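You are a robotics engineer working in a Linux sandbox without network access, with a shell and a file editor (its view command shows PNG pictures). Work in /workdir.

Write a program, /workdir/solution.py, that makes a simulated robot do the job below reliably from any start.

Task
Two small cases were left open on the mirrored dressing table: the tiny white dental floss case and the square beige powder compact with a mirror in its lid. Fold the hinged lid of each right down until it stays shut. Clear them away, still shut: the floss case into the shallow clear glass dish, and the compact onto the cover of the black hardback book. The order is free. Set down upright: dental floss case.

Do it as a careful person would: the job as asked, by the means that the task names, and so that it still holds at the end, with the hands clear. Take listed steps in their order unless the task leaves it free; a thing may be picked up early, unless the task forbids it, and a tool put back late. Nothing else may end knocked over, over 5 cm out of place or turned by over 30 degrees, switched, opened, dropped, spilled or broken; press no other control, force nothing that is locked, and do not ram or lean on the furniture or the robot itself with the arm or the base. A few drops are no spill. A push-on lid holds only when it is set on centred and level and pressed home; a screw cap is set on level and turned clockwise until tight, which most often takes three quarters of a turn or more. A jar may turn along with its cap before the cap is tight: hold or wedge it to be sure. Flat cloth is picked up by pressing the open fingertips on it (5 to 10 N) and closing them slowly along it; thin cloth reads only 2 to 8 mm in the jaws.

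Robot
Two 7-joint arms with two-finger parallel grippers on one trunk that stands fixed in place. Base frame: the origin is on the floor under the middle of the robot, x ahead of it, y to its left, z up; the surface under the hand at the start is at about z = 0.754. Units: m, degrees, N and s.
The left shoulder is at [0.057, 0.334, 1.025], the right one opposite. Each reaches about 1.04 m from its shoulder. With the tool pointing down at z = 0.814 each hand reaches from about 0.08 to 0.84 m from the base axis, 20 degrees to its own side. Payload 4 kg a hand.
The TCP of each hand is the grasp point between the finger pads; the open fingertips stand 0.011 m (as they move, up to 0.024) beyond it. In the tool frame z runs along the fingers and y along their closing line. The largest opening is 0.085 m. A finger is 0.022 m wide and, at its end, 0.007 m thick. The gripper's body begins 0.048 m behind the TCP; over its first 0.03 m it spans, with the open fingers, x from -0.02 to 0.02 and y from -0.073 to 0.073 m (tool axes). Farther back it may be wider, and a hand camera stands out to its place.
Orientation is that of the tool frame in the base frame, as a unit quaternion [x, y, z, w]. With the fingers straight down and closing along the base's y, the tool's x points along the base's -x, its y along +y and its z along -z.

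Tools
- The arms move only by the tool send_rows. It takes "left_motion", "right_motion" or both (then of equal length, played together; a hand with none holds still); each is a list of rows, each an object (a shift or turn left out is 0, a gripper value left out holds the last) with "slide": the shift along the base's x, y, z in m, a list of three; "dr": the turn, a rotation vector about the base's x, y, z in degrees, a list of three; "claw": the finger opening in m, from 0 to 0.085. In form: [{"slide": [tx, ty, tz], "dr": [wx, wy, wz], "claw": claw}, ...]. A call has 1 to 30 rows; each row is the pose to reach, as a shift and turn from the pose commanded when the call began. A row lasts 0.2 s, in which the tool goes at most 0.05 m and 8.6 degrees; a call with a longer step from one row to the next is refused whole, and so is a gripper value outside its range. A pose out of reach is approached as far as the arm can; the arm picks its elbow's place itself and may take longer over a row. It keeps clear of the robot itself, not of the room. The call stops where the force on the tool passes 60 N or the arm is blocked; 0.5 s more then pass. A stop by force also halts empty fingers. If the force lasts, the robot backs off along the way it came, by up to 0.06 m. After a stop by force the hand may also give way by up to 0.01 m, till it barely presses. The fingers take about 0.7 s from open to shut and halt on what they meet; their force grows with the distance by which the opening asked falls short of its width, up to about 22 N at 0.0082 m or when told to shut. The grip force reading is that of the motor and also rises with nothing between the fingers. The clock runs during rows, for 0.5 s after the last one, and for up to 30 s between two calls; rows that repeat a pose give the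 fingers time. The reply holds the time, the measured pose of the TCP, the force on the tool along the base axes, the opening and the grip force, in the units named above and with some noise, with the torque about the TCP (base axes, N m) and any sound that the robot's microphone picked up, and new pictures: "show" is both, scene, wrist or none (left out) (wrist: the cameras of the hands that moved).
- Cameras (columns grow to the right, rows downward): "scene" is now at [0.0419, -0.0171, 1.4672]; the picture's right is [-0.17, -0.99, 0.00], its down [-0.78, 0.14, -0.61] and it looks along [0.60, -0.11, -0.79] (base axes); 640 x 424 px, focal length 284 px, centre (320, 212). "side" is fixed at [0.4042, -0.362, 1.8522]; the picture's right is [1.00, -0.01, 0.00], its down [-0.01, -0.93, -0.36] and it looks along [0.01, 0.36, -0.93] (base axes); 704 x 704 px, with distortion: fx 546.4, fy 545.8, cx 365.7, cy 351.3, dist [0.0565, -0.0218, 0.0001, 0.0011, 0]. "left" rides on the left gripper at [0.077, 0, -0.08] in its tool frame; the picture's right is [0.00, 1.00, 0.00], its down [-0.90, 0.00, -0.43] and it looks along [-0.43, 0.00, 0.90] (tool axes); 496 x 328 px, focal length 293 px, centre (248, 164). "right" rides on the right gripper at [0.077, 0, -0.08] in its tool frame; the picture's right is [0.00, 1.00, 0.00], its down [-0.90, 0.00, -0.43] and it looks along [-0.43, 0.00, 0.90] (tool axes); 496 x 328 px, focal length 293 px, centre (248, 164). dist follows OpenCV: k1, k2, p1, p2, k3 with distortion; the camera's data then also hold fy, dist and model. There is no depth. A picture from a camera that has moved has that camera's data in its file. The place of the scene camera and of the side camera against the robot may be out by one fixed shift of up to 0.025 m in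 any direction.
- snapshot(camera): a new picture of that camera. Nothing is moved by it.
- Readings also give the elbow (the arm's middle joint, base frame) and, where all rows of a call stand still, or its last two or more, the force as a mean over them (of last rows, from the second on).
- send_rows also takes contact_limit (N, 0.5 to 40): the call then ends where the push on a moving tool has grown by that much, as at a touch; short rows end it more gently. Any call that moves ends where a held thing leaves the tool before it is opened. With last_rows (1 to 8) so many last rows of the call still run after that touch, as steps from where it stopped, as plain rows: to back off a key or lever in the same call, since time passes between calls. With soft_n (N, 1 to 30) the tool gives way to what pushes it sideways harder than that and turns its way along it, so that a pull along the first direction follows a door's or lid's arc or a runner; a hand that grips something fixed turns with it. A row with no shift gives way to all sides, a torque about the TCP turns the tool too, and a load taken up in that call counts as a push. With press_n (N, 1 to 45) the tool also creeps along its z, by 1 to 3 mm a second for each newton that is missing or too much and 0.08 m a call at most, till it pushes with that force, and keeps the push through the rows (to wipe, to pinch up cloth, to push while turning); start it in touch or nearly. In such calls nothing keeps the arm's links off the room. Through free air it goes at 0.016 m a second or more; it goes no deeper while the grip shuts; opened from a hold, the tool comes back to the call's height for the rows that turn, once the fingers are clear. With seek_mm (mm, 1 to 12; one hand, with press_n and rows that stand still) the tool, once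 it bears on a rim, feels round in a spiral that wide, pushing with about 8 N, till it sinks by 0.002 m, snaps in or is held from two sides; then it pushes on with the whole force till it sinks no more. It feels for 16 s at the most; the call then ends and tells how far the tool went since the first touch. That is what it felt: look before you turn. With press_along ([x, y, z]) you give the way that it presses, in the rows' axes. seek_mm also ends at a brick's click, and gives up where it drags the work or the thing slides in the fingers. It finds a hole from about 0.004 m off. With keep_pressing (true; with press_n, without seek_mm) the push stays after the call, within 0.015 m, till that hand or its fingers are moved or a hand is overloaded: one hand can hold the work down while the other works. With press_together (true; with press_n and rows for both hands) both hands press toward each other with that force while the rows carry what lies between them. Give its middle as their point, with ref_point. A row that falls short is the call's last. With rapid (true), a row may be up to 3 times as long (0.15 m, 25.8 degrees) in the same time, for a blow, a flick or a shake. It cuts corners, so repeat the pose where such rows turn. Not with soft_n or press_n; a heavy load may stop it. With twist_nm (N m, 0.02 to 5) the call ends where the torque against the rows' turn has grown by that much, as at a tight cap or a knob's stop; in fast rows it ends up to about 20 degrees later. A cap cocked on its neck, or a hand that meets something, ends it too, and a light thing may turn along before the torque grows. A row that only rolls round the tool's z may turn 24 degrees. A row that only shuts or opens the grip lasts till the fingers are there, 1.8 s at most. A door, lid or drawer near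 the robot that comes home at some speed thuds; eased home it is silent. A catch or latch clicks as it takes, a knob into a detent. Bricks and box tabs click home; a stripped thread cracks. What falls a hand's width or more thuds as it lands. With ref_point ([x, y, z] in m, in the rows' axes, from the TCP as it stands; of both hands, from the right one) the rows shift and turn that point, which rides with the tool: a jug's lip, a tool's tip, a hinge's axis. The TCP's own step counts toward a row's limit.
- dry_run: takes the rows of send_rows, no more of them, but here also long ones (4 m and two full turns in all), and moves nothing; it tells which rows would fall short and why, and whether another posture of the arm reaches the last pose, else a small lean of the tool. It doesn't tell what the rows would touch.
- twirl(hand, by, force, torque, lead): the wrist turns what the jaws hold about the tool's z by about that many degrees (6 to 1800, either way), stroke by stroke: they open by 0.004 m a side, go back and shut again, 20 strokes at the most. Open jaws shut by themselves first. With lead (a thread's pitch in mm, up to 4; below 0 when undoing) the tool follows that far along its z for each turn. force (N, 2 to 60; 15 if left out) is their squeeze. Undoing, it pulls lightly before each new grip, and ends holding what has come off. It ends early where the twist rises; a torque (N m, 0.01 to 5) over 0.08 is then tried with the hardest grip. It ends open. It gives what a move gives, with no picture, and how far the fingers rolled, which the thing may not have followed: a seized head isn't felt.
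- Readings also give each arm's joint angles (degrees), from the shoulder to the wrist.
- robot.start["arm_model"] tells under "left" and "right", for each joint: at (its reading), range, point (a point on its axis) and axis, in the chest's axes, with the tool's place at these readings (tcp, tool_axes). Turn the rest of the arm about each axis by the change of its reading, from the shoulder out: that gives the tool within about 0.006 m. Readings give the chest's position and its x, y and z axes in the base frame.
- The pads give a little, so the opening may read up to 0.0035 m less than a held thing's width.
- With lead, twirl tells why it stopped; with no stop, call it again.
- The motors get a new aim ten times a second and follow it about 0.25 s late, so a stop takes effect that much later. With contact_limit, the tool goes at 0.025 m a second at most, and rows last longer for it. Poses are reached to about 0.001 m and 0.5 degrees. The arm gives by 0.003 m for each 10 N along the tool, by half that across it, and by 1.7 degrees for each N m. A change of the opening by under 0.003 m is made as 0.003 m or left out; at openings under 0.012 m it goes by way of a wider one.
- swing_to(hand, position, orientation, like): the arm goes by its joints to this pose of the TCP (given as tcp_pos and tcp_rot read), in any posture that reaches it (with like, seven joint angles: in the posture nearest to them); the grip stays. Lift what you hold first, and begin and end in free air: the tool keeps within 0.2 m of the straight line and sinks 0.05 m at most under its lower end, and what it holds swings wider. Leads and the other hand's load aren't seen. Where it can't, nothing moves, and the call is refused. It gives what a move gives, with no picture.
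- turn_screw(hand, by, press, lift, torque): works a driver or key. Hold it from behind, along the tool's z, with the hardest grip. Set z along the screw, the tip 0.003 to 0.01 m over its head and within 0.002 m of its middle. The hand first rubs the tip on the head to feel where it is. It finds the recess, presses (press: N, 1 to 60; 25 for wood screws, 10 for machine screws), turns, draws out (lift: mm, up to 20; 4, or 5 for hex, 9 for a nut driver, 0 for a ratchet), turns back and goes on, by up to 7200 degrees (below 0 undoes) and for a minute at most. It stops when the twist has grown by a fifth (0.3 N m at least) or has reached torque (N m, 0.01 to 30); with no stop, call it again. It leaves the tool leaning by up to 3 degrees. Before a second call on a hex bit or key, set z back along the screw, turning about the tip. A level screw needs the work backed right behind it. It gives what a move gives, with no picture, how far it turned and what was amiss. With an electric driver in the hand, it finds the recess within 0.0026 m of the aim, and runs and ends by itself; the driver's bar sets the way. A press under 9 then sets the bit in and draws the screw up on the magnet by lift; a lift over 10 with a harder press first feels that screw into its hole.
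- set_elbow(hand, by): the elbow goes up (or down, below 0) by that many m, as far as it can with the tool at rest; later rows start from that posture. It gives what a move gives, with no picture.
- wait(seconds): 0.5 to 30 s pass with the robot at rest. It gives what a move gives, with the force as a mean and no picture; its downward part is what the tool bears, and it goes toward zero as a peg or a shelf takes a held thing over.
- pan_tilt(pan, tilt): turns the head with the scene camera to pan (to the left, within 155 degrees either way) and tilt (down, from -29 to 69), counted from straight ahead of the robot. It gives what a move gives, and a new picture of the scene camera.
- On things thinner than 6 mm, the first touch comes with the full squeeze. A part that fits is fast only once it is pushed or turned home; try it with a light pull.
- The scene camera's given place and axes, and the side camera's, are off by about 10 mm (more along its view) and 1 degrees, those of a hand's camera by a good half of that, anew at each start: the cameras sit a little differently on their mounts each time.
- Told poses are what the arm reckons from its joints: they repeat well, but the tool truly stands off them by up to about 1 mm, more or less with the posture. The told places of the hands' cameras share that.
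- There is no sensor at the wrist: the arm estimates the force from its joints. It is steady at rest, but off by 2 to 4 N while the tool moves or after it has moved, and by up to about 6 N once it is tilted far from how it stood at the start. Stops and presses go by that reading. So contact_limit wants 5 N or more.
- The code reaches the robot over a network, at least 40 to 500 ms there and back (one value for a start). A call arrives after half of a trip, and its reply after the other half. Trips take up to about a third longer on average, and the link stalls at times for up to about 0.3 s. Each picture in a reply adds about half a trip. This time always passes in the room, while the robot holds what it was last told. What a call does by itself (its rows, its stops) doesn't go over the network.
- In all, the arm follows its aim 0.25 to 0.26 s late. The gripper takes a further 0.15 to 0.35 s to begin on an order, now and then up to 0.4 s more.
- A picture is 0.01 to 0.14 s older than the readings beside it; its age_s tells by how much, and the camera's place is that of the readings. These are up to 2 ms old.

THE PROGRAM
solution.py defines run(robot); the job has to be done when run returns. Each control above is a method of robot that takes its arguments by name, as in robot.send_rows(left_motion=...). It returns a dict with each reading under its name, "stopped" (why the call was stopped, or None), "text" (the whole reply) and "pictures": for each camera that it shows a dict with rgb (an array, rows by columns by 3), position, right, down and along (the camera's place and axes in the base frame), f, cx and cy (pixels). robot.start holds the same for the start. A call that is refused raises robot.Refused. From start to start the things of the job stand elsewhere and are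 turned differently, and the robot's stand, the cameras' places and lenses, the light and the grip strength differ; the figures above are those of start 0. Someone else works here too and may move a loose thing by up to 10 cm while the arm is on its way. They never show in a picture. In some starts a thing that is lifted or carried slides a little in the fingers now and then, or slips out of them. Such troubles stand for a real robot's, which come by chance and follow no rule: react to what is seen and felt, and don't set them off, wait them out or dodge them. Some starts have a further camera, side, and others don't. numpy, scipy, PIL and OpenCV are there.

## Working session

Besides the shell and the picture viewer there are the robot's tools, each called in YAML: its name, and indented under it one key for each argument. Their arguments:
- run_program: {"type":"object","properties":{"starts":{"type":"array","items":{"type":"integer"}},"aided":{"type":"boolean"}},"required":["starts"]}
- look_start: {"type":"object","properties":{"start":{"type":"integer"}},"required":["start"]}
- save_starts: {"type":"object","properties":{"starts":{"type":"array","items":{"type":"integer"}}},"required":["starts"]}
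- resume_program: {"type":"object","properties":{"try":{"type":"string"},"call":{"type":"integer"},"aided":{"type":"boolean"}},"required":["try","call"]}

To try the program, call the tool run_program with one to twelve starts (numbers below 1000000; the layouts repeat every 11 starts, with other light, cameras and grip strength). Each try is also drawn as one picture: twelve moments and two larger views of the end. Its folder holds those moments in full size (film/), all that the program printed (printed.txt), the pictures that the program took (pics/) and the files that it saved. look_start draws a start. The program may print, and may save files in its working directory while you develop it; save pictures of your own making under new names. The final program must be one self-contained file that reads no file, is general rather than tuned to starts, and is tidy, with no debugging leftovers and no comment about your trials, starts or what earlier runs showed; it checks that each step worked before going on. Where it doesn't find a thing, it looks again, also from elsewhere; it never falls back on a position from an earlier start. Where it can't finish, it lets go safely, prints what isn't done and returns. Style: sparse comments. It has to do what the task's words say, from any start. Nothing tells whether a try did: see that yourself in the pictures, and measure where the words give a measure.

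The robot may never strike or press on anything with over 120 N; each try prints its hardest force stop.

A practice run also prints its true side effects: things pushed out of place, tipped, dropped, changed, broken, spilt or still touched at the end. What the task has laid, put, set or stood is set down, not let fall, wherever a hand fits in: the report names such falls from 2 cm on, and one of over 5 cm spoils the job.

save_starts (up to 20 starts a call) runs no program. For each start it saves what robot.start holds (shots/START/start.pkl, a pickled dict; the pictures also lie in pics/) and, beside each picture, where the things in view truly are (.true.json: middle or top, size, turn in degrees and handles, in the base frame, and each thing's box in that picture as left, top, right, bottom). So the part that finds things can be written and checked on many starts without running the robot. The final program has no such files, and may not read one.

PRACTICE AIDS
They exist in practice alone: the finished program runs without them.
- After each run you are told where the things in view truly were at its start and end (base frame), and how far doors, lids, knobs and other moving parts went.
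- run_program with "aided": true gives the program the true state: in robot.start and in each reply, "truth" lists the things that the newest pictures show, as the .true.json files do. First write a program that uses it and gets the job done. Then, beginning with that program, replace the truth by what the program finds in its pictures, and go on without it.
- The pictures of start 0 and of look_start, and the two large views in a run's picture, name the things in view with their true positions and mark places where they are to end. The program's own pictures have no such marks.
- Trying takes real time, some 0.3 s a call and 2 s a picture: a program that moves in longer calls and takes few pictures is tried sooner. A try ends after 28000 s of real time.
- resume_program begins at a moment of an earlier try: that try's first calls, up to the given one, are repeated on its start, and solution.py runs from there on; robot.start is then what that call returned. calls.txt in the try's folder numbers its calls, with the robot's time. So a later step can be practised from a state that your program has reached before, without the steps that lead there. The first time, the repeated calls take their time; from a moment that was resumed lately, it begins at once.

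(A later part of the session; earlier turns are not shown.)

```bash
cd /workdir && sed -n 640,1000p main.py
```

```text
def still_there(hand, thing):
    """Checks one picture; grows milder with each alarm, so that a poor view cannot hold up the job."""
    now = fit([hand.view()], thing.kind, thing.state, thing.pose, thing.kind.spread * [0.6, 0.6, 0, 0.4])
    seen = now.score > thing.score * min(0.65, 0.8 ** (hand.alarms + 1))
    hand.alarms += not seen
    return seen


def hover(hand, case, at, turn, opening):
    hand.travel(at, turn, hand.cruise, claw=opening, show="wrist")
    if not still_there(hand, case):
        raise Setback("it is no longer where it was")


def come_down(hand, case, at):
    """Lowers the fingers beside the case, and makes sure that it has not been moved meanwhile."""
    if hand.feel(at, 7, step=0.005) and hand.true_at[2] > at[2] + 0.005:
        raise NoRoom("something is in the way")
    if not still_there(hand, case):
        raise Setback("it is no longer where it was")


def work_floss(hand, case, plans, opening, widths):
    """Grips the case at the first pose of the best plan, goes through the others and lets go."""
    (at, turn), *poses = hand.choose(plans, opening)
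    hover(hand, case, at + UP * 0.025, turn, opening)
    come_down(hand, case, at)
    hand.set_claw(0.0)
    gripped = widths[0] < hand.opening < widths[1]
    if gripped:
        hand.play(poses)
    hand.set_claw(opening)
    if not gripped:
        raise Setback("it was not gripped")


def fold_floss(hand, case):
    """Holds the lid by its ends and swings it about the hinge, by up to half of the way."""
    sweep = case.state + 6 if case.state < 65 else case.state / 2 + 2
    offset = np.array([-0.003 if case.state >= 65 else 0.003, 0, 0.008 + tip_length(0.034)])
    plans = []
    for yaw in hand.facing(case.pose[3], 180):
        poses = []
        for share in np.sin(np.linspace(0, np.pi / 2, 31)):
            lean = tilt(sweep * (share - 0.5))
            at = case.point(Floss.hinge + lean.apply(offset) + [0.0015 * share, 0, -0.0005 * (share > 0)])
            poses.append((at, spin(case.pose[3]) * lean * aim(yaw - case.pose[3])))
        plans.append((abs(yaw + 80) * 1e-5, poses))
    work_floss(hand, case, plans, 0.048, (0.03, 0.038))


def make_room(hand, case, spot):
    """Takes the floss case by its top, askew if need be, and draws it along the table towards the free spot."""
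    period, most, opening = (180, 15, 0.046) if case.state > AJAR else (90, 40, 0.056)
    way = (spot - case.at) * [1, 1, 0]
    shifts, plans = np.linspace(0, way * min(1, 0.06 / np.linalg.norm(way)), 16), []
    for yaw, skew, lean in product(hand.facing(case.pose[3], period), np.linspace(-most, most, 5), (0, -15, 15, -30, 30)):
        turn = aim(yaw + skew, lean)
        at = case.point(Floss.anchor(case.state)) + UP * 0.005 * abs(np.sin(np.radians(lean))) - turn.apply([0, 0, tip_length(0.034)])
        plans.append(((abs(skew) + abs(lean)) * 1e-4, [(at + shift, turn) for shift in shifts]))
    work_floss(hand, case, plans, opening, (0.01, 0.05))


def fold_compact(hand, case):
    """Draws the shut fingertips from behind the lid along its arc, and eases it home."""
    plans = []
    for across, yaw, lean in product((0, 0.014, -0.014, 0.027, -0.027), hand.facing(case.pose[3], 90), (0, -15)):
        half, turn = 0.011 if abs(wrap(yaw - case.pose[3], 180)) < 45 else 0.0075, tilt(lean) * aim(yaw)
        tips = [case.point(Compact.hinge + tilt(-angle).apply([0.059, across, 0.008]) - [half, 0, 0]) for angle in np.arange(case.state + 6, 7, -4)]
        plans.append((abs(across) * 0.1 + abs(yaw - 40) * 2e-5 - lean * 6e-4, [(tip - turn.apply([0, 0, tip_length(0)]), turn) for tip in tips]))
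    (at, turn), *arc = hand.choose(plans, 0)
    hover(hand, case, at + UP * 0.025, turn, 0.0)
    come_down(hand, case, at)
    if not hand.play(arc):
        raise Setback("the lid did not give way")
    hand.feel(np.array([*hand.at[:2], case.at[2] + Compact.height + tip_length(0) - 0.006]), 6, step=0.001)


# sag: how much lower the case may hang, should it slide in the fingers.
Grip = namedtuple("Grip", "size opening lean tips sag")
ON_COMPACT = Grip((0.068, 0.068, 0.0166), WIDE, -15, (0, 0, 0.0055), 0.033)
ON_FLOSS = Grip((0.034, 0.015, 0.0344), 0.03, 0, (0, 0, 0.008), 0.02)
ON_FALLEN = Grip((0.034, 0.034, 0.0155), 0.05, 0, (0, 0, 0.004), 0.01)
BEFORE_RIGHTING = Grip((0.034, 0.034, 0.0155), 0.05, 55, (-0.0065, 0, 0.012), 0)
AFTER_RIGHTING = Grip((0.0155, 0.034, 0.0344), 0.05, -35, (-0.0042, 0, 0.0107), 0)


def holding(grip, at, yaw):
    """The tool's pose when it holds a case that rests at that place."""
    turn = aim(yaw, grip.lean)
    return at + spin(yaw).apply(grip.tips) - turn.apply([0, 0, tip_length(grip.size[1])]), turn


def press_down(hand, case, grip, yaw):
    """Presses on the case with the shut fingertips, which brings the lid home; gives the case with its level as felt."""
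    turn = aim(yaw, min(grip.lean, 0))
    top = case.at + UP * (grip.size[2] + 0.009 * abs(turn.apply([1, 0, 0])[2])) - turn.apply([0, 0, tip_length(0)])
    hover(hand, case, top + UP * 0.015, turn, 0.0)
    touched = hand.feel(top - UP * 0.015, 10, step=0.002)
    error = hand.true_at[2] - top[2]
    hand.move((hand.at + UP * 0.025, hand.turn))
    if not touched or abs(error) > 0.006:
        raise Setback("the lid is not down")
    return case._replace(state=min(case.state, SHUT), pose=case.pose + [0, 0, error, 0])


def pick_up(hand, case, grip, yaws):
    """Grips the case at the best of yaws (drawback, yaw); gives the place and the yaw that it had."""
    yaw = yaw_of(hand.choose([(drawback, [holding(grip, case.at, yaw)]) for drawback, yaw in yaws], grip.opening)[0][1])
    case = press_down(hand, case, grip, yaw)
    at, turn = holding(grip, case.at, yaw)
    hand.must_move((at + UP * (grip.size[2] + 0.015), turn), claw=grip.opening, rest=4)
    come_down(hand, case, at)
    hand.set_claw(0.0)
    if not -0.003 < hand.opening - grip.size[1] < 0.007:
        hand.set_claw(grip.opening)
        raise Setback("it was not gripped")
    corners = np.array(list(product((-0.5, 0.5), (-0.5, 0.5), (-grip.sag / grip.size[2], 1)))) * grip.size
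    local = turn.inv().apply(case.at + spin(yaw).apply(corners) - at)
    hand.load = np.array([local.min(0), local.max(0)])
    return case.at, yaw


def carry(hand, at, turn):
    """Carries the load there as low as the things around allow, so that it could not fall far."""
    levels = min(hand.at[2], at[2]) + np.arange(0, 0.25, 0.005)
    routes = []
    for bulge in (0, 0.04, 0.08, 0.12) if BottleCap in hand.around else (0,):
        places, turns = zip((hand.at, hand.turn), *hand.line((hand.at, hand.turn), (at, turn), 0.012))
        places = np.array(places)
        places[:, 1] += hand.outward * bulge * np.sin(np.linspace(0, np.pi, len(places)))
        heights = np.zeros(len(places))
        for i, (place, way) in enumerate(zip(places, turns)):
            tight = hand.clearances([[*place[:2], z] for z in levels], way, hand.opening) < 0.018
            heights[i] = max(levels[tight].max(initial=0) + 0.005, levels[0] + hand.clutter)
        heights[[0, -1]] = np.maximum(heights[[0, -1]], (hand.at[2] + 0.015, at[2]))
        heights = maximum_filter1d(heights, 3)
        places[:, 2] = np.minimum(np.maximum.accumulate(heights), np.maximum.accumulate(heights[::-1])[::-1])
        routes.append((heights.max() + 0.05 * bulge, list(zip(places, turns))))
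    hand.must_move(*min(routes, key=lambda route: route[0])[1], step=0.025, rest=1, show="wrist")


def set_down(hand, grip, at, yaw):
    """Lowers the load till it rests, and only then lets go."""
    if not hand.feel(holding(grip, at, yaw)[0] - UP * 0.02, 6):
        raise Setback("nothing is under it")
    hand.load = None
    hand.set_claw(grip.opening)


def put(hand, grip, at, yaw):
    carry(hand, *holding(grip, at + UP * (0.015 + grip.sag), yaw))
    set_down(hand, grip, at, yaw)


def stand_up(hand, case, spot):
    """Lays the fallen case on the free spot with its lid towards the robot; from there, turns it upright."""
    amiss = wrap(180 - case.pose[3])
    if abs(amiss) > 20 or np.linalg.norm(case.at - spot) > 0.02:
        yaws = hand.facing(case.pose[3], 90)
        _, yaw = pick_up(hand, case, ON_FALLEN, [(abs(yaw + amiss / 2 + 90) * 1e-4, yaw) for yaw in yaws])
        put(hand, ON_FALLEN, spot, np.clip(yaw + amiss, -250, hand.yaws[1]))
    else:
        at, yaw = pick_up(hand, case, BEFORE_RIGHTING, [(0, -180 - amiss)])
        hand.must_move((hand.at + UP * 0.03, hand.turn), holding(AFTER_RIGHTING, at + UP * 0.03, -10), step=0.015)
        set_down(hand, AFTER_RIGHTING, at, -10)
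        hand.go_home()


def seat(goal):
    return goal.at + UP * 0.005 if goal.kind is Dish else goal.at + [-0.008, 0.015, 0]


def has_arrived(case, goal):
    offset = spin(-goal.pose[3]).apply(case.at - goal.at)
    if goal.kind is Dish:
        return np.hypot(*offset[:2]) < 0.015 and abs(offset[2] - 0.005) < 0.012
    return (np.abs(offset[:2]) < np.array(Book.size) / 2 - 0.036).all() and abs(offset[2]) < 0.012


def find_again(hand, kind):
    goal = locate(hand, kind, hand.around[kind])
    if not goal:
        raise Setback(f"the {kind.name} was not found again")
    hand.around[kind] = goal
    return goal


def deliver(hand, case, goal, grip, last_yaw):
    heading, period = (case.pose[3] + 90, 180) if case.kind is Floss else (case.pose[3], 90)
    yaws = [(abs(abs(yaw) - 40) * 2e-5 + abs(wrap(yaw - heading, 180)) * 1e-4, yaw) for yaw in hand.facing(heading, period)]
    origin = pick_up(hand, case, grip, yaws)
    try:
        for _ in range(3):
            carry(hand, *holding(grip, seat(goal) + UP * (0.02 + grip.sag), last_yaw))
            if still_there(hand, goal):
                return set_down(hand, grip, seat(goal), last_yaw)
            goal = find_again(hand, goal.kind)
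        raise Setback(f"the {goal.kind.name} was not where it had been seen")
    except Setback:
        if hand.load is not None:
            put(hand, grip, *origin)
        raise


def clear_away(hand, kind, goal_kind, fold, grip, last_yaw):
    """Looks, takes the next step and looks again, till the case stands shut in its place. Tells what is amiss."""
    views = hand.look(hand.surveys)
    case, goal = find(views, kind, hand.area), find(views, goal_kind, hand.area)
    goal = locate(hand, goal_kind, goal)
    case = case or locate(hand, kind, None)
    if not case:
        return "it was not found"
    spot = case.at
    if kind is Compact:
        obstacle = find(views, BottleCap, hand.area)
    else:
        obstacle = goal and find_step(views, case, goal)
    hand.around = {thing.kind: thing for thing in (goal, obstacle) if thing}
    trouble, placed, pressed, cramped = "it was not shut and put in its place", False, False, 0
    for _ in range(24):
        try:
            case, goal = locate(hand, kind, case), hand.around.get(goal_kind)
            if not case:
                return "it was not found"
            arrived = placed and has_arrived(case, goal)
            if cramped >= 2:
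                if np.linalg.norm(spot - case.at) < 0.03:
                    spot = case.at + [0, 0.04, 0]
                cramped = 0
                make_room(hand, case, spot)
            elif case.state == FALLEN:
                stand_up(hand, case, spot)
            elif case.state > AJAR:
                fold(hand, case)
            elif not goal:
                press_down(hand, case, grip, last_yaw)
                return f"the {goal_kind.name} was not found"
            elif not arrived:
                placed = pressed = False
                deliver(hand, case, goal, grip, last_yaw)
                placed = True
            elif not pressed or case.state != SHUT:
                press_down(hand, case, grip, last_yaw)
                pressed = True
            elif still_there(hand, goal):
                return None
            else:
                find_again(hand, goal_kind)
        except Setback as setback:
            trouble = str(setback)
            cramped += kind is Floss and isinstance(setback, NoRoom)
        if hand.held_at is not None:
            case, hand.held_at = case._replace(pose=np.array([*hand.held_at - UP * 0.03, case.pose[3]])), None
        hand.rise(hand.cruise)
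    return trouble


def run(robot):
    right = Hand(robot, "right", [0.42, -0.22, 1.08], [-25, 20, -62, 88, 17, 85, 112], (-200, 0), 0.93, 0.05,
                 [([0.54, -0.10, 0.77], 0.36, 0, 0), ([0.54, -0.20, 0.77], 0.36, -40, 12), ([0.54, -0.18, 0.77], 0.36, -95, 0),
                  ([0.55, -0.44, 0.81], 0.34, -90, 0), ([0.55, -0.44, 0.81], 0.34, -45, 12), ([0.55, -0.44, 0.81], 0.34, -6, 6)],
                 [(0.38, 0.8), (-0.68, 0.2)])
    left = Hand(robot, "left", [0.42, 0.32, 1.08], [-30, 18, -50, 88, 15, 83, 130], (-45, 190), 0.995, 0.085,
                [([0.54, 0.35, 0.81], 0.36, 4, 0), ([0.58, 0.35, 0.81], 0.36, 45, 10), ([0.56, 0.35, 0.81], 0.36, 95, 0),
                 ([0.74, 0.38, 0.88], 0.33, 50, -10), ([0.74, 0.38, 0.88], 0.33, 10, -10)],
                [(0.36, 0.95), (0.05, 0.7)])
    for hand in (left, right):
        hand.go_home()
    for hand, kind, *how in ((right, Floss, Dish, fold_floss, ON_FLOSS, -30), (left, Compact, Book, fold_compact, ON_COMPACT, 15)):
        try:
            trouble = clear_away(hand, kind, *how)
        except (Setback, robot.Refused) as error:
            trouble = str(error)
        print(f"Not done with the {kind.name}: {trouble}." if trouble else f"The {kind.name} is shut and in its place.")
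        hand.go_home()
```

```bash
cd /workdir && (python -m pyflakes main.py 2>&1 | head); cp main.py main_v4.py && cp main.py solution.py && python -c "import solution" && grep -n "truth\|open(\|dbg" solution.py; echo ok
```

```text
python3.13: No module named pyflakes
ok
```

run_program:
  starts: [200,201,202,203,204,205]
  aided: false

```text
start 200: the program ran to its end; ended at 426 s after 161 calls; force stops 0; side effects: none; picture: runs/021_start200/film.png
truly, at the start (base frame, m): floss case lid middle [0.511, -0.038, 0.781], turned to 100.7 degrees (shut 0.0, open 115.0); powder compact lid middle [0.536, 0.385, 0.845], turned to 100.0 degrees (shut 0.0, open 125.0); dental floss case middle [0.511, -0.055, 0.767], turned -1.0 degrees; crystal dish middle [0.577, -0.376, 0.816], turned -41.0 degrees; powder compact middle [0.509, 0.352, 0.805], turned -129.0 degrees; black hardback book middle [0.787, 0.389, 0.878], turned 180.0 degrees; bottle cap middle [0.636, 0.33, 0.932], turned -150.0 degrees; splash mask bottle middle [0.636, 0.33, 0.867], turned -150.0 degrees; jar lid middle [0.666, 0.368, 0.829], turned -90.0 degrees; small glass jar middle [0.666, 0.368, 0.816], turned -90.0 degrees; jar lid middle [0.649, 0.16, 0.774], turned -90.0 degrees; book cover middle [0.788, 0.389, 0.886], turned to -0.0 degrees (shut 0.0, open 175.0); jar lid middle [0.615, 0.59, 0.839], turned -90.0 degrees; gold bead bracelet middle [0.759, 0.223, 0.839], turned -140.0 degrees; black jar middle [0.649, 0.16, 0.766], turned -90.0 degrees; bamboo stirrer middle [0.491, 0.61, 0.803], turned 3.0 degrees
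truly, at the end (base frame, m): floss case lid middle [0.575, -0.376, 0.834], turned to -0.0 degrees (shut 0.0, open 115.0); powder compact lid middle [0.779, 0.406, 0.901], turned to -0.0 degrees (shut 0.0, open 125.0); dental floss case middle [0.575, -0.376, 0.818], turned -30.0 degrees; crystal dish middle [0.577, -0.376, 0.816], turned -41.0 degrees; powder compact middle [0.78, 0.406, 0.892], turned -165.0 degrees; black hardback book middle [0.787, 0.389, 0.878], turned 180.0 degrees; bottle cap middle [0.636, 0.33, 0.932], turned -150.0 degrees; splash mask bottle middle [0.636, 0.33, 0.867], turned -150.0 degrees; jar lid middle [0.666, 0.368, 0.829], turned -90.0 degrees; small glass jar middle [0.666, 0.368, 0.816], turned -90.0 degrees; torn-off sachet strip middle [0.607, -0.064, 0.754], its own corners [[0.654, -0.044, 0.754], [0.549, -0.062, 0.754], [0.547, -0.085, 0.754], [0.67, -0.063, 0.754]], 100% lying open; jar lid middle [0.615, 0.59, 0.839], turned -90.0 degrees; bamboo stirrer middle [0.491, 0.61, 0.803], turned 3.0 degrees; jar lid middle [0.649, 0.16, 0.774], turned -90.0 degrees; book cover middle [0.788, 0.389, 0.886], turned to -0.0 degrees (shut 0.0, open 175.0); black jar middle [0.649, 0.16, 0.766], turned -90.0 degrees
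truly, parts that move: floss case lid turns from 0 (shut) to 115 (open) degrees: 100.7 at the start, -0 to 101 on the way, -0 at the end; powder compact lid turns from 0 (shut) to 125 (open) degrees: 100 at the start, -0 to 100 on the way, -0 at the end; book cover turns from 0 (shut) to 175 (open) degrees: -0 at the start, -0 to -0 on the way, -0 at the end; dressing table wide drawer slides from 0 (shut) to 257 (open) mm: 0 at the start, 0 to 0 on the way, 0 at the end; dressing table top right drawer slides from 0 (shut) to 273 (open) mm: 0 at the start, 0 to 0 on the way, 0 at the end; dressing table second right drawer slides from 0 (shut) to 273 (open) mm: 0 at the start, 0 to 0 on the way, 0 at the end; jewelry box top drawer slides from 0 (shut) to 95 (open) mm: 0 at the start, 0 to 0 on the way, 0 at the end; dressing table top left drawer slides from 0 (shut) to 273 (open) mm: 0 at the start, 0 to 0 on the way, 0 at the end
The floss case is shut and in its place.
The powder compact is shut and in its place.

start 201: the program ran to its end; ended at 323 s after 110 calls; force stops 0; side effects: none; picture: runs/021_start201/film.png
truly, at the start (base frame, m): floss case lid middle [0.559, -0.046, 0.781], turned to 100.7 degrees (shut 0.0, open 115.0); powder compact lid middle [0.536, 0.415, 0.845], turned to 100.0 degrees (shut 0.0, open 125.0); dental floss case middle [0.566, -0.061, 0.767], turned 25.0 degrees; crystal dish middle [0.663, -0.348, 0.816], turned -5.0 degrees; powder compact middle [0.508, 0.448, 0.805], turned 131.0 degrees; black hardback book middle [0.787, 0.439, 0.878], turned 180.0 degrees; bottle cap middle [0.636, 0.38, 0.932], turned -150.0 degrees; splash mask bottle middle [0.636, 0.38, 0.867], turned -150.0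 degrees; jar lid middle [0.666, 0.418, 0.829], turned -90.0 degrees; small glass jar middle [0.666, 0.418, 0.816], turned -90.0 degrees; jar lid middle [0.615, 0.64, 0.839], turned -90.0 degrees; torn-off sachet strip middle [0.607, -0.014, 0.754], its own corners [[0.654, 0.006, 0.754], [0.549, -0.012, 0.754], [0.547, -0.035, 0.754], [0.67, -0.013, 0.754]], 100% lying open; bamboo stirrer middle [0.491, 0.66, 0.803], turned 3.0 degrees; book cover middle [0.788, 0.439, 0.886], turned to -0.0 degrees (shut 0.0, open 175.0); clay mask jar middle [0.615, 0.64, 0.821], turned -90.0 degrees; torn mask sachet middle [0.57, 0.105, 0.758], its own corners [[0.64, 0.04, 0.757], [0.644, 0.165, 0.757], [0.503, 0.169, 0.76], [0.498, 0.045, 0.759]], 100% lying open
truly, at the end (base frame, m): floss case lid middle [0.663, -0.348, 0.834], turned to -0.0 degrees (shut 0.0, open 115.0); powder compact lid middle [0.781, 0.455, 0.901], turned to -0.0 degrees (shut 0.0, open 125.0); dental floss case middle [0.663, -0.348, 0.818], turned 150.0 degrees; crystal dish middle [0.663, -0.348, 0.816], turned -5.0 degrees; powder compact middle [0.78, 0.454, 0.892], turned 15.0 degrees; black hardback book middle [0.787, 0.439, 0.878], turned 180.0 degrees; bottle cap middle [0.636, 0.38, 0.932], turned -150.0 degrees; splash mask bottle middle [0.636, 0.38, 0.867], turned -150.0 degrees; jar lid middle [0.666, 0.418, 0.829], turned -90.0 degrees; small glass jar middle [0.666, 0.418, 0.816], turned -90.0 degrees; jar lid middle [0.649, 0.21, 0.774], turned -90.0 degrees; black jar middle [0.649, 0.21, 0.766], turned -90.0 degrees; small picture frame middle [0.683, -0.473, 0.856], turned -121.0 degrees; gold beaded ring middle [0.74, 0.212, 0.837], turned 180.0 degrees; torn mask sachet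 middle [0.57, 0.105, 0.758], its own corners [[0.64, 0.04, 0.757], [0.644, 0.165, 0.757], [0.503, 0.169, 0.76], [0.498, 0.045, 0.759]], 100% lying open; gold bead bracelet middle [0.759, 0.273, 0.839], turned -140.0 degrees
truly, parts that move: floss case lid turns from 0 (shut) to 115 (open) degrees: 100.7 at the start, -0 to 100.7 on the way, -0 at the end; powder compact lid turns from 0 (shut) to 125 (open) degrees: 100 at the start, -0 to 100 on the way, -0 at the end; book cover turns from 0 (shut) to 175 (open) degrees: -0 at the start, -0 to -0 on the way, -0 at the end; dressing table top right drawer slides from 0 (shut) to 273 (open) mm: 0 at the start, 0 to 0 on the way, 0 at the end; dressing table wide drawer slides from 0 (shut) to 257 (open) mm: 0 at the start, 0 to 0 on the way, 0 at the end; dressing table second right drawer slides from 0 (shut) to 273 (open) mm: 0 at the start, 0 to 0 on the way, 0 at the end; jewelry box top drawer slides from 0 (shut) to 95 (open) mm: 0 at the start, 0 to 0 on the way, 0 at the end; dressing table top left drawer slides from 0 (shut) to 273 (open) mm: 0 at the start, 0 to 0 on the way, 0 at the end
The floss case is shut and in its place.
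The powder compact is shut and in its place.

start 202: the program ran to its end; ended at 343 s after 119 calls; force stops 0; side effects: none; picture: runs/021_start202/film.png
truly, at the start (base frame, m): floss case lid middle [0.451, -0.22, 0.781], turned to 100.7 degrees (shut 0.0, open 115.0); powder compact lid middle [0.502, 0.339, 0.845], turned to 100.0 degrees (shut 0.0, open 125.0); dental floss case middle [0.468, -0.224, 0.767], turned 76.0 degrees; crystal dish middle [0.524, -0.379, 0.816], turned 40.0 degrees; powder compact middle [0.467, 0.364, 0.805], turned 144.0 degrees; black hardback book middle [0.737, 0.389, 0.878], turned 180.0 degrees; bottle cap middle [0.586, 0.33, 0.932], turned -150.0 degrees; splash mask bottle middle [0.586, 0.33, 0.867], turned -150.0 degrees; jar lid middle [0.616, 0.368, 0.829], turned -90.0 degrees; small glass jar middle [0.616, 0.368, 0.816], turned -90.0 degrees; jar lid middle [0.599, 0.16, 0.774], turned -90.0 degrees; gold bead bracelet middle [0.709, 0.223, 0.839], turned -140.0 degrees; gold beaded ring middle [0.69, 0.162, 0.837], turned 180.0 degrees; black jar middle [0.599, 0.16, 0.766], turned -90.0 degrees; book cover middle [0.738, 0.389, 0.886], turned to -0.0 degrees (shut 0.0, open 175.0); purple stone middle [0.742, 0.167, 0.888], turned -156.0 degrees
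truly, at the end (base frame, m): floss case lid middle [0.524, -0.378, 0.834], turned to -0.0 degrees (shut 0.0, open 115.0); powder compact lid middle [0.728, 0.404, 0.901], turned to -0.0 degrees (shut 0.0, open 125.0); dental floss case middle [0.524, -0.378, 0.818], turned 150.0 degrees; crystal dish middle [0.524, -0.379, 0.816], turned 40.0 degrees; powder compact middle [0.729, 0.404, 0.892], turned -165.0 degrees; black hardback book middle [0.737, 0.389, 0.878], turned 180.0 degrees; bottle cap middle [0.586, 0.33, 0.932], turned -150.0 degrees; splash mask bottle middle [0.586, 0.33, 0.867], turned -150.0 degrees; jar lid middle [0.616, 0.368, 0.829], turned -90.0 degrees; small glass jar middle [0.616, 0.368, 0.816], turned -90.0 degrees; book cover middle [0.738, 0.389, 0.886], turned to -0.0 degrees (shut 0.0, open 175.0); torn-off sachet strip middle [0.557, -0.064, 0.754], its own corners [[0.604, -0.044, 0.754], [0.499, -0.062, 0.754], [0.497, -0.085, 0.754], [0.62, -0.063, 0.754]], 100% lying open; jar lid middle [0.599, 0.16, 0.774], turned -90.0 degrees; jar lid middle [0.565, 0.59, 0.839], turned -90.0 degrees; gold bead bracelet middle [0.709, 0.223, 0.839], turned -140.0 degrees; gold beaded ring middle [0.69, 0.162, 0.837], turned 180.0 degrees
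truly, parts that move: floss case lid turns from 0 (shut) to 115 (open) degrees: 100.7 at the start, -0 to 100.7 on the way, -0 at the end; powder compact lid turns from 0 (shut) to 125 (open) degrees: 100 at the start, -0 to 100 on the way, -0 at the end; book cover turns from 0 (shut) to 175 (open) degrees: -0 at the start, -0 to -0 on the way, -0 at the end; dressing table top right drawer slides from 0 (shut) to 273 (open) mm: 0 at the start, 0 to 0 on the way, 0 at the end; dressing table wide drawer slides from 0 (shut) to 257 (open) mm: 0 at the start, 0 to 0 on the way, 0 at the end; dressing table second right drawer slides from 0 (shut) to 273 (open) mm: 0 at the start, 0 to 0 on the way, 0 at the end; jewelry box top drawer slides from 0 (shut) to 95 (open) mm: 0 at the start, 0 to 0 on the way, 0 at the end; dressing table top left drawer slides from 0 (shut) to 273 (open) mm: 0 at the start, 0 to 0 on the way, 0 at the end
The floss case is shut and in its place.
The powder compact is shut and in its place.

start 203: the program ran to its end; ended at 337 s after 112 calls; force stops 0; side effects: none; picture: runs/021_start203/film.png
truly, at the start (base frame, m): floss case lid middle [0.51, -0.162, 0.781], turned to 100.7 degrees (shut 0.0, open 115.0); powder compact lid middle [0.568, 0.306, 0.845], turned to 100.0 degrees (shut 0.0, open 125.0); dental floss case middle [0.507, -0.145, 0.767], turned -168.0 degrees; crystal dish middle [0.524, -0.432, 0.816], turned -52.0 degrees; powder compact middle [0.53, 0.325, 0.805], turned 153.0 degrees; black hardback book middle [0.786, 0.39, 0.878], turned 180.0 degrees; bottle cap middle [0.635, 0.33, 0.932], turned -150.0 degrees; splash mask bottle middle [0.635, 0.33, 0.867], turned -150.0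 degrees; torn-off sachet strip middle [0.607, -0.064, 0.754], its own corners [[0.654, -0.043, 0.754], [0.549, -0.061, 0.754], [0.547, -0.085, 0.754], [0.67, -0.063, 0.754]], 100% lying open; jar lid middle [0.666, 0.368, 0.829], turned -90.0 degrees; small glass jar middle [0.666, 0.368, 0.816], turned -90.0 degrees; torn mask sachet middle [0.57, 0.055, 0.758], its own corners [[0.64, -0.01, 0.757], [0.644, 0.115, 0.757], [0.503, 0.119, 0.76], [0.497, -0.005, 0.759]], 100% lying open; used backing paper middle [0.594, 0.051, 0.763], its own corners [[0.531, 0.093, 0.764], [0.545, 0.095, 0.764], [0.583, -0.001, 0.765], [0.568, -0.003, 0.761]], 58% lying open; jar lid middle [0.649, 0.161, 0.774], turned -90.0 degrees; wooden incense holder middle [0.712, -0.196, 0.763], turned -177.0 degrees; flower stopper middle [0.741, 0.066, 0.851], turned -128.0 degrees
truly, at the end (base frame, m): floss case lid middle [0.522, -0.432, 0.834], turned to -0.0 degrees (shut 0.0, open 115.0); powder compact lid middle [0.779, 0.405, 0.901], turned to -0.0 degrees (shut 0.0, open 125.0); dental floss case middle [0.522, -0.432, 0.818], turned -30.0 degrees; crystal dish middle [0.524, -0.432, 0.816], turned -52.0 degrees; powder compact middle [0.78, 0.405, 0.892], turned -165.0 degrees; black hardback book middle [0.787, 0.389, 0.878], turned 180.0 degrees; bottle cap middle [0.635, 0.33, 0.932], turned -150.0 degrees; splash mask bottle middle [0.635, 0.33, 0.867], turned -150.0 degrees; jar lid middle [0.666, 0.368, 0.829], turned -90.0 degrees; small glass jar middle [0.666, 0.368, 0.816], turned -90.0 degrees; torn-off sachet strip middle [0.607, -0.064, 0.754], its own corners [[0.654, -0.043, 0.754], [0.549, -0.061, 0.754], [0.547, -0.085, 0.754], [0.67, -0.063, 0.754]],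 100% lying open; bamboo stirrer middle [0.49, 0.61, 0.803], turned 3.0 degrees; jar lid middle [0.615, 0.59, 0.839], turned -90.0 degrees; jar lid middle [0.649, 0.161, 0.774], turned -90.0 degrees; book cover middle [0.788, 0.389, 0.886], turned to -0.0 degrees (shut 0.0, open 175.0); black jar middle [0.649, 0.161, 0.766], turned -90.0 degrees
truly, parts that move: floss case lid turns from 0 (shut) to 115 (open) degrees: 100.7 at the start, -0 to 101 on the way, -0 at the end; powder compact lid turns from 0 (shut) to 125 (open) degrees: 100 at the start, -0 to 100 on the way, -0 at the end; book cover turns from 0 (shut) to 175 (open) degrees: -0 at the start, -0 to -0 on the way, -0 at the end; dressing table wide drawer slides from 0 (shut) to 257 (open) mm: 0 at the start, 0 to 0 on the way, 0 at the end; dressing table top right drawer slides from 0 (shut) to 273 (open) mm: 0 at the start, 0 to 0 on the way, 0 at the end; dressing table second right drawer slides from 0 (shut) to 273 (open) mm: 0 at the start, 0 to 0 on the way, 0 at the end; jewelry box top drawer slides from 0 (shut) to 95 (open) mm: 0 at the start, 0 to 0 on the way, 0 at the end; dressing table top left drawer slides from 0 (shut) to 273 (open) mm: 0 at the start, 0 to 0 on the way, 0 at the end
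The floss case is shut and in its place.
The powder compact is shut and in its place.

start 204: the program ran to its end; ended at 326 s after 113 calls; force stops 0; side effects: none; picture: runs/021_start204/film.png
truly, at the start (base frame, m): floss case lid middle [0.528, -0.087, 0.781], turned to 100.7 degrees (shut 0.0, open 115.0); powder compact lid middle [0.518, 0.378, 0.845], turned to 100.0 degrees (shut 0.0, open 125.0); dental floss case middle [0.527, -0.104, 0.767], turned -4.0 degrees; crystal dish middle [0.498, -0.436, 0.816], turned -178.0 degrees; powder compact middle [0.49, 0.346, 0.805], turned -131.0 degrees; black hardback book middle [0.736, 0.39, 0.878], turned 180.0 degrees; bottle cap middle [0.585, 0.33, 0.932], turned -150.0 degrees; splash mask bottle middle [0.585, 0.33, 0.867], turned -150.0 degrees; jar lid middle [0.616, 0.368, 0.829], turned -90.0 degrees; small glass jar middle [0.616, 0.368, 0.816], turned -90.0 degrees; book cover middle [0.738, 0.39, 0.886], turned to -0.0 degrees (shut 0.0, open 175.0); green hardback book middle [0.736, 0.404, 0.852], turned -180.0 degrees; torn-off sachet strip middle [0.557, -0.064, 0.754], its own corners [[0.604, -0.043, 0.754], [0.499, -0.061, 0.754], [0.497, -0.085, 0.754], [0.62, -0.063, 0.754]], 100% lying open; jar lid middle [0.565, 0.59, 0.839], turned -90.0 degrees; gold bead bracelet middle [0.709, 0.223, 0.839], turned -140.0 degrees; beige paperback book middle [0.737, 0.404, 0.825], turned 179.0 degrees
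truly, at the end (base frame, m): floss case lid middle [0.499, -0.437, 0.834], turned to -0.0 degrees (shut 0.0, open 115.0); powder compact lid middle [0.729, 0.403, 0.901], turned to -0.0 degrees (shut 0.0, open 125.0); dental floss case middle [0.499, -0.437, 0.818], turned -30.0 degrees; crystal dish middle [0.498, -0.436, 0.816], turned -178.0 degrees; powder compact middle [0.73, 0.403, 0.892], turned -165.0 degrees; black hardback book middle [0.736, 0.389, 0.878], turned 180.0 degrees; bottle cap middle [0.585, 0.33, 0.932], turned -150.0 degrees; splash mask bottle middle [0.585, 0.33, 0.867], turned -150.0 degrees; jar lid middle [0.616, 0.368, 0.829], turned -90.0 degrees; small glass jar middle [0.616, 0.368, 0.816], turned -90.0 degrees; book cover middle [0.738, 0.389, 0.886], turned to -0.0 degrees (shut 0.0, open 175.0); torn-off sachet strip middle [0.557, -0.064, 0.754], its own corners [[0.604, -0.043, 0.754], [0.499, -0.061, 0.754], [0.497, -0.085, 0.754], [0.62, -0.063, 0.754]], 100% lying open; jar lid middle [0.599, 0.161, 0.774], turned -90.0 degrees; jar lid middle [0.565, 0.59, 0.839], turned -90.0 degrees; gold bead bracelet middle [0.709, 0.223, 0.839], turned -140.0 degrees; gold beaded ring middle [0.69, 0.162, 0.837], turned 180.0 degrees
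truly, parts that move: floss case lid turns from 0 (shut) to 115 (open) degrees: 100.7 at the start, -0 to 100.8 on the way, -0 at the end; powder compact lid turns from 0 (shut) to 125 (open) degrees: 100 at the start, -0 to 100 on the way, -0 at the end; book cover turns from 0 (shut) to 175 (open) degrees: -0 at the start, -0 to -0 on the way, -0 at the end; dressing table top right drawer slides from 0 (shut) to 273 (open) mm: 0 at the start, 0 to 0 on the way, 0 at the end; dressing table wide drawer slides from 0 (shut) to 257 (open) mm: 0 at the start, 0 to 0 on the way, 0 at the end; dressing table second right drawer slides from 0 (shut) to 273 (open) mm: 0 at the start, 0 to 0 on the way, 0 at the end; jewelry box top drawer slides from 0 (shut) to 95 (open) mm: 0 at the start, 0 to 0 on the way, 0 at the end; dressing table top left drawer slides from 0 (shut) to 273 (open) mm: 0 at the start, 0 to 0 on the way, 0 at the end
The floss case is shut and in its place.
The powder compact is shut and in its place.

start 205: the program ran to its end; ended at 301 s after 113 calls; force stops 0; side effects: none; picture: runs/021_start205/film.png
truly, at the start (base frame, m): floss case lid middle [0.504, -0.165, 0.781], turned to 100.7 degrees (shut 0.0, open 115.0); powder compact lid middle [0.579, 0.285, 0.845], turned to 100.0 degrees (shut 0.0, open 125.0); dental floss case middle [0.516, -0.177, 0.767], turned 44.0 degrees; crystal dish middle [0.504, -0.557, 0.816], turned -105.0 degrees; powder compact middle [0.537, 0.293, 0.805], turned 170.0 degrees; black hardback book middle [0.786, 0.34, 0.878], turned 180.0 degrees; bottle cap middle [0.635, 0.28, 0.932], turned -150.0 degrees; splash mask bottle middle [0.635, 0.28, 0.867], turned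 -150.0 degrees; jar lid middle [0.666, 0.318, 0.829], turned -90.0 degrees; small glass jar middle [0.666, 0.318, 0.816], turned -90.0 degrees; jar lid middle [0.649, 0.111, 0.774], turned -90.0 degrees; gold bead bracelet middle [0.759, 0.173, 0.839], turned -140.0 degrees; black jar middle [0.649, 0.111, 0.766], turned -90.0 degrees; gold beaded ring middle [0.74, 0.112, 0.837], turned 180.0 degrees; book cover middle [0.788, 0.34, 0.886], turned to -0.0 degrees (shut 0.0, open 175.0); pearl bracelet middle [0.759, 0.173, 0.805], turned -160.0 degrees
truly, at the end (base frame, m): floss case lid middle [0.502, -0.557, 0.834], turned to -0.0 degrees (shut 0.0, open 115.0); powder compact lid middle [0.778, 0.354, 0.901], turned to -0.0 degrees (shut 0.0, open 125.0); dental floss case middle [0.502, -0.557, 0.818], turned 150.0 degrees; crystal dish middle [0.504, -0.557, 0.816], turned -104.0 degrees; powder compact middle [0.779, 0.354, 0.892], turned -165.0 degrees; black hardback book middle [0.786, 0.339, 0.878], turned 180.0 degrees; bottle cap middle [0.635, 0.28, 0.932], turned -150.0 degrees; splash mask bottle middle [0.635, 0.28, 0.867], turned -150.0 degrees; jar lid middle [0.666, 0.318, 0.829], turned -90.0 degrees; small glass jar middle [0.666, 0.318, 0.816], turned -90.0 degrees; bamboo stirrer middle [0.49, 0.56, 0.803], turned 3.0 degrees; jar lid middle [0.615, 0.54, 0.839], turned -90.0 degrees; torn-off sachet strip middle [0.607, -0.114, 0.754], its own corners [[0.654, -0.093, 0.754], [0.549, -0.111, 0.754], [0.547, -0.135, 0.754], [0.67, -0.113, 0.754]], 100% lying open; clay mask jar middle [0.615, 0.54, 0.821], turned -90.0 degrees; mask brush middle [0.48, 0.615, 0.804], turned -4.0 degrees; book cover middle [0.788, 0.339, 0.886], turned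 to -0.0 degrees (shut 0.0, open 175.0)
truly, parts that move: floss case lid turns from 0 (shut) to 115 (open) degrees: 100.7 at the start, -0 to 100.7 on the way, -0 at the end; powder compact lid turns from 0 (shut) to 125 (open) degrees: 100 at the start, -0 to 100 on the way, -0 at the end; book cover turns from 0 (shut) to 175 (open) degrees: -0 at the start, -0 to -0 on the way, -0 at the end; dressing table top right drawer slides from 0 (shut) to 273 (open) mm: 0 at the start, 0 to 0 on the way, 0 at the end; dressing table wide drawer slides from 0 (shut) to 257 (open) mm: 0 at the start, 0 to 0 on the way, 0 at the end; dressing table second right drawer slides from 0 (shut) to 273 (open) mm: 0 at the start, 0 to 0 on the way, 0 at the end; jewelry box top drawer slides from 0 (shut) to 95 (open) mm: 0 at the start, 0 to 0 on the way, 0 at the end; dressing table top left drawer slides from 0 (shut) to 273 (open) mm: 0 at the start, 0 to 0 on the way, 0 at the end
The floss case is shut and in its place.
The powder compact is shut and in its place.
```

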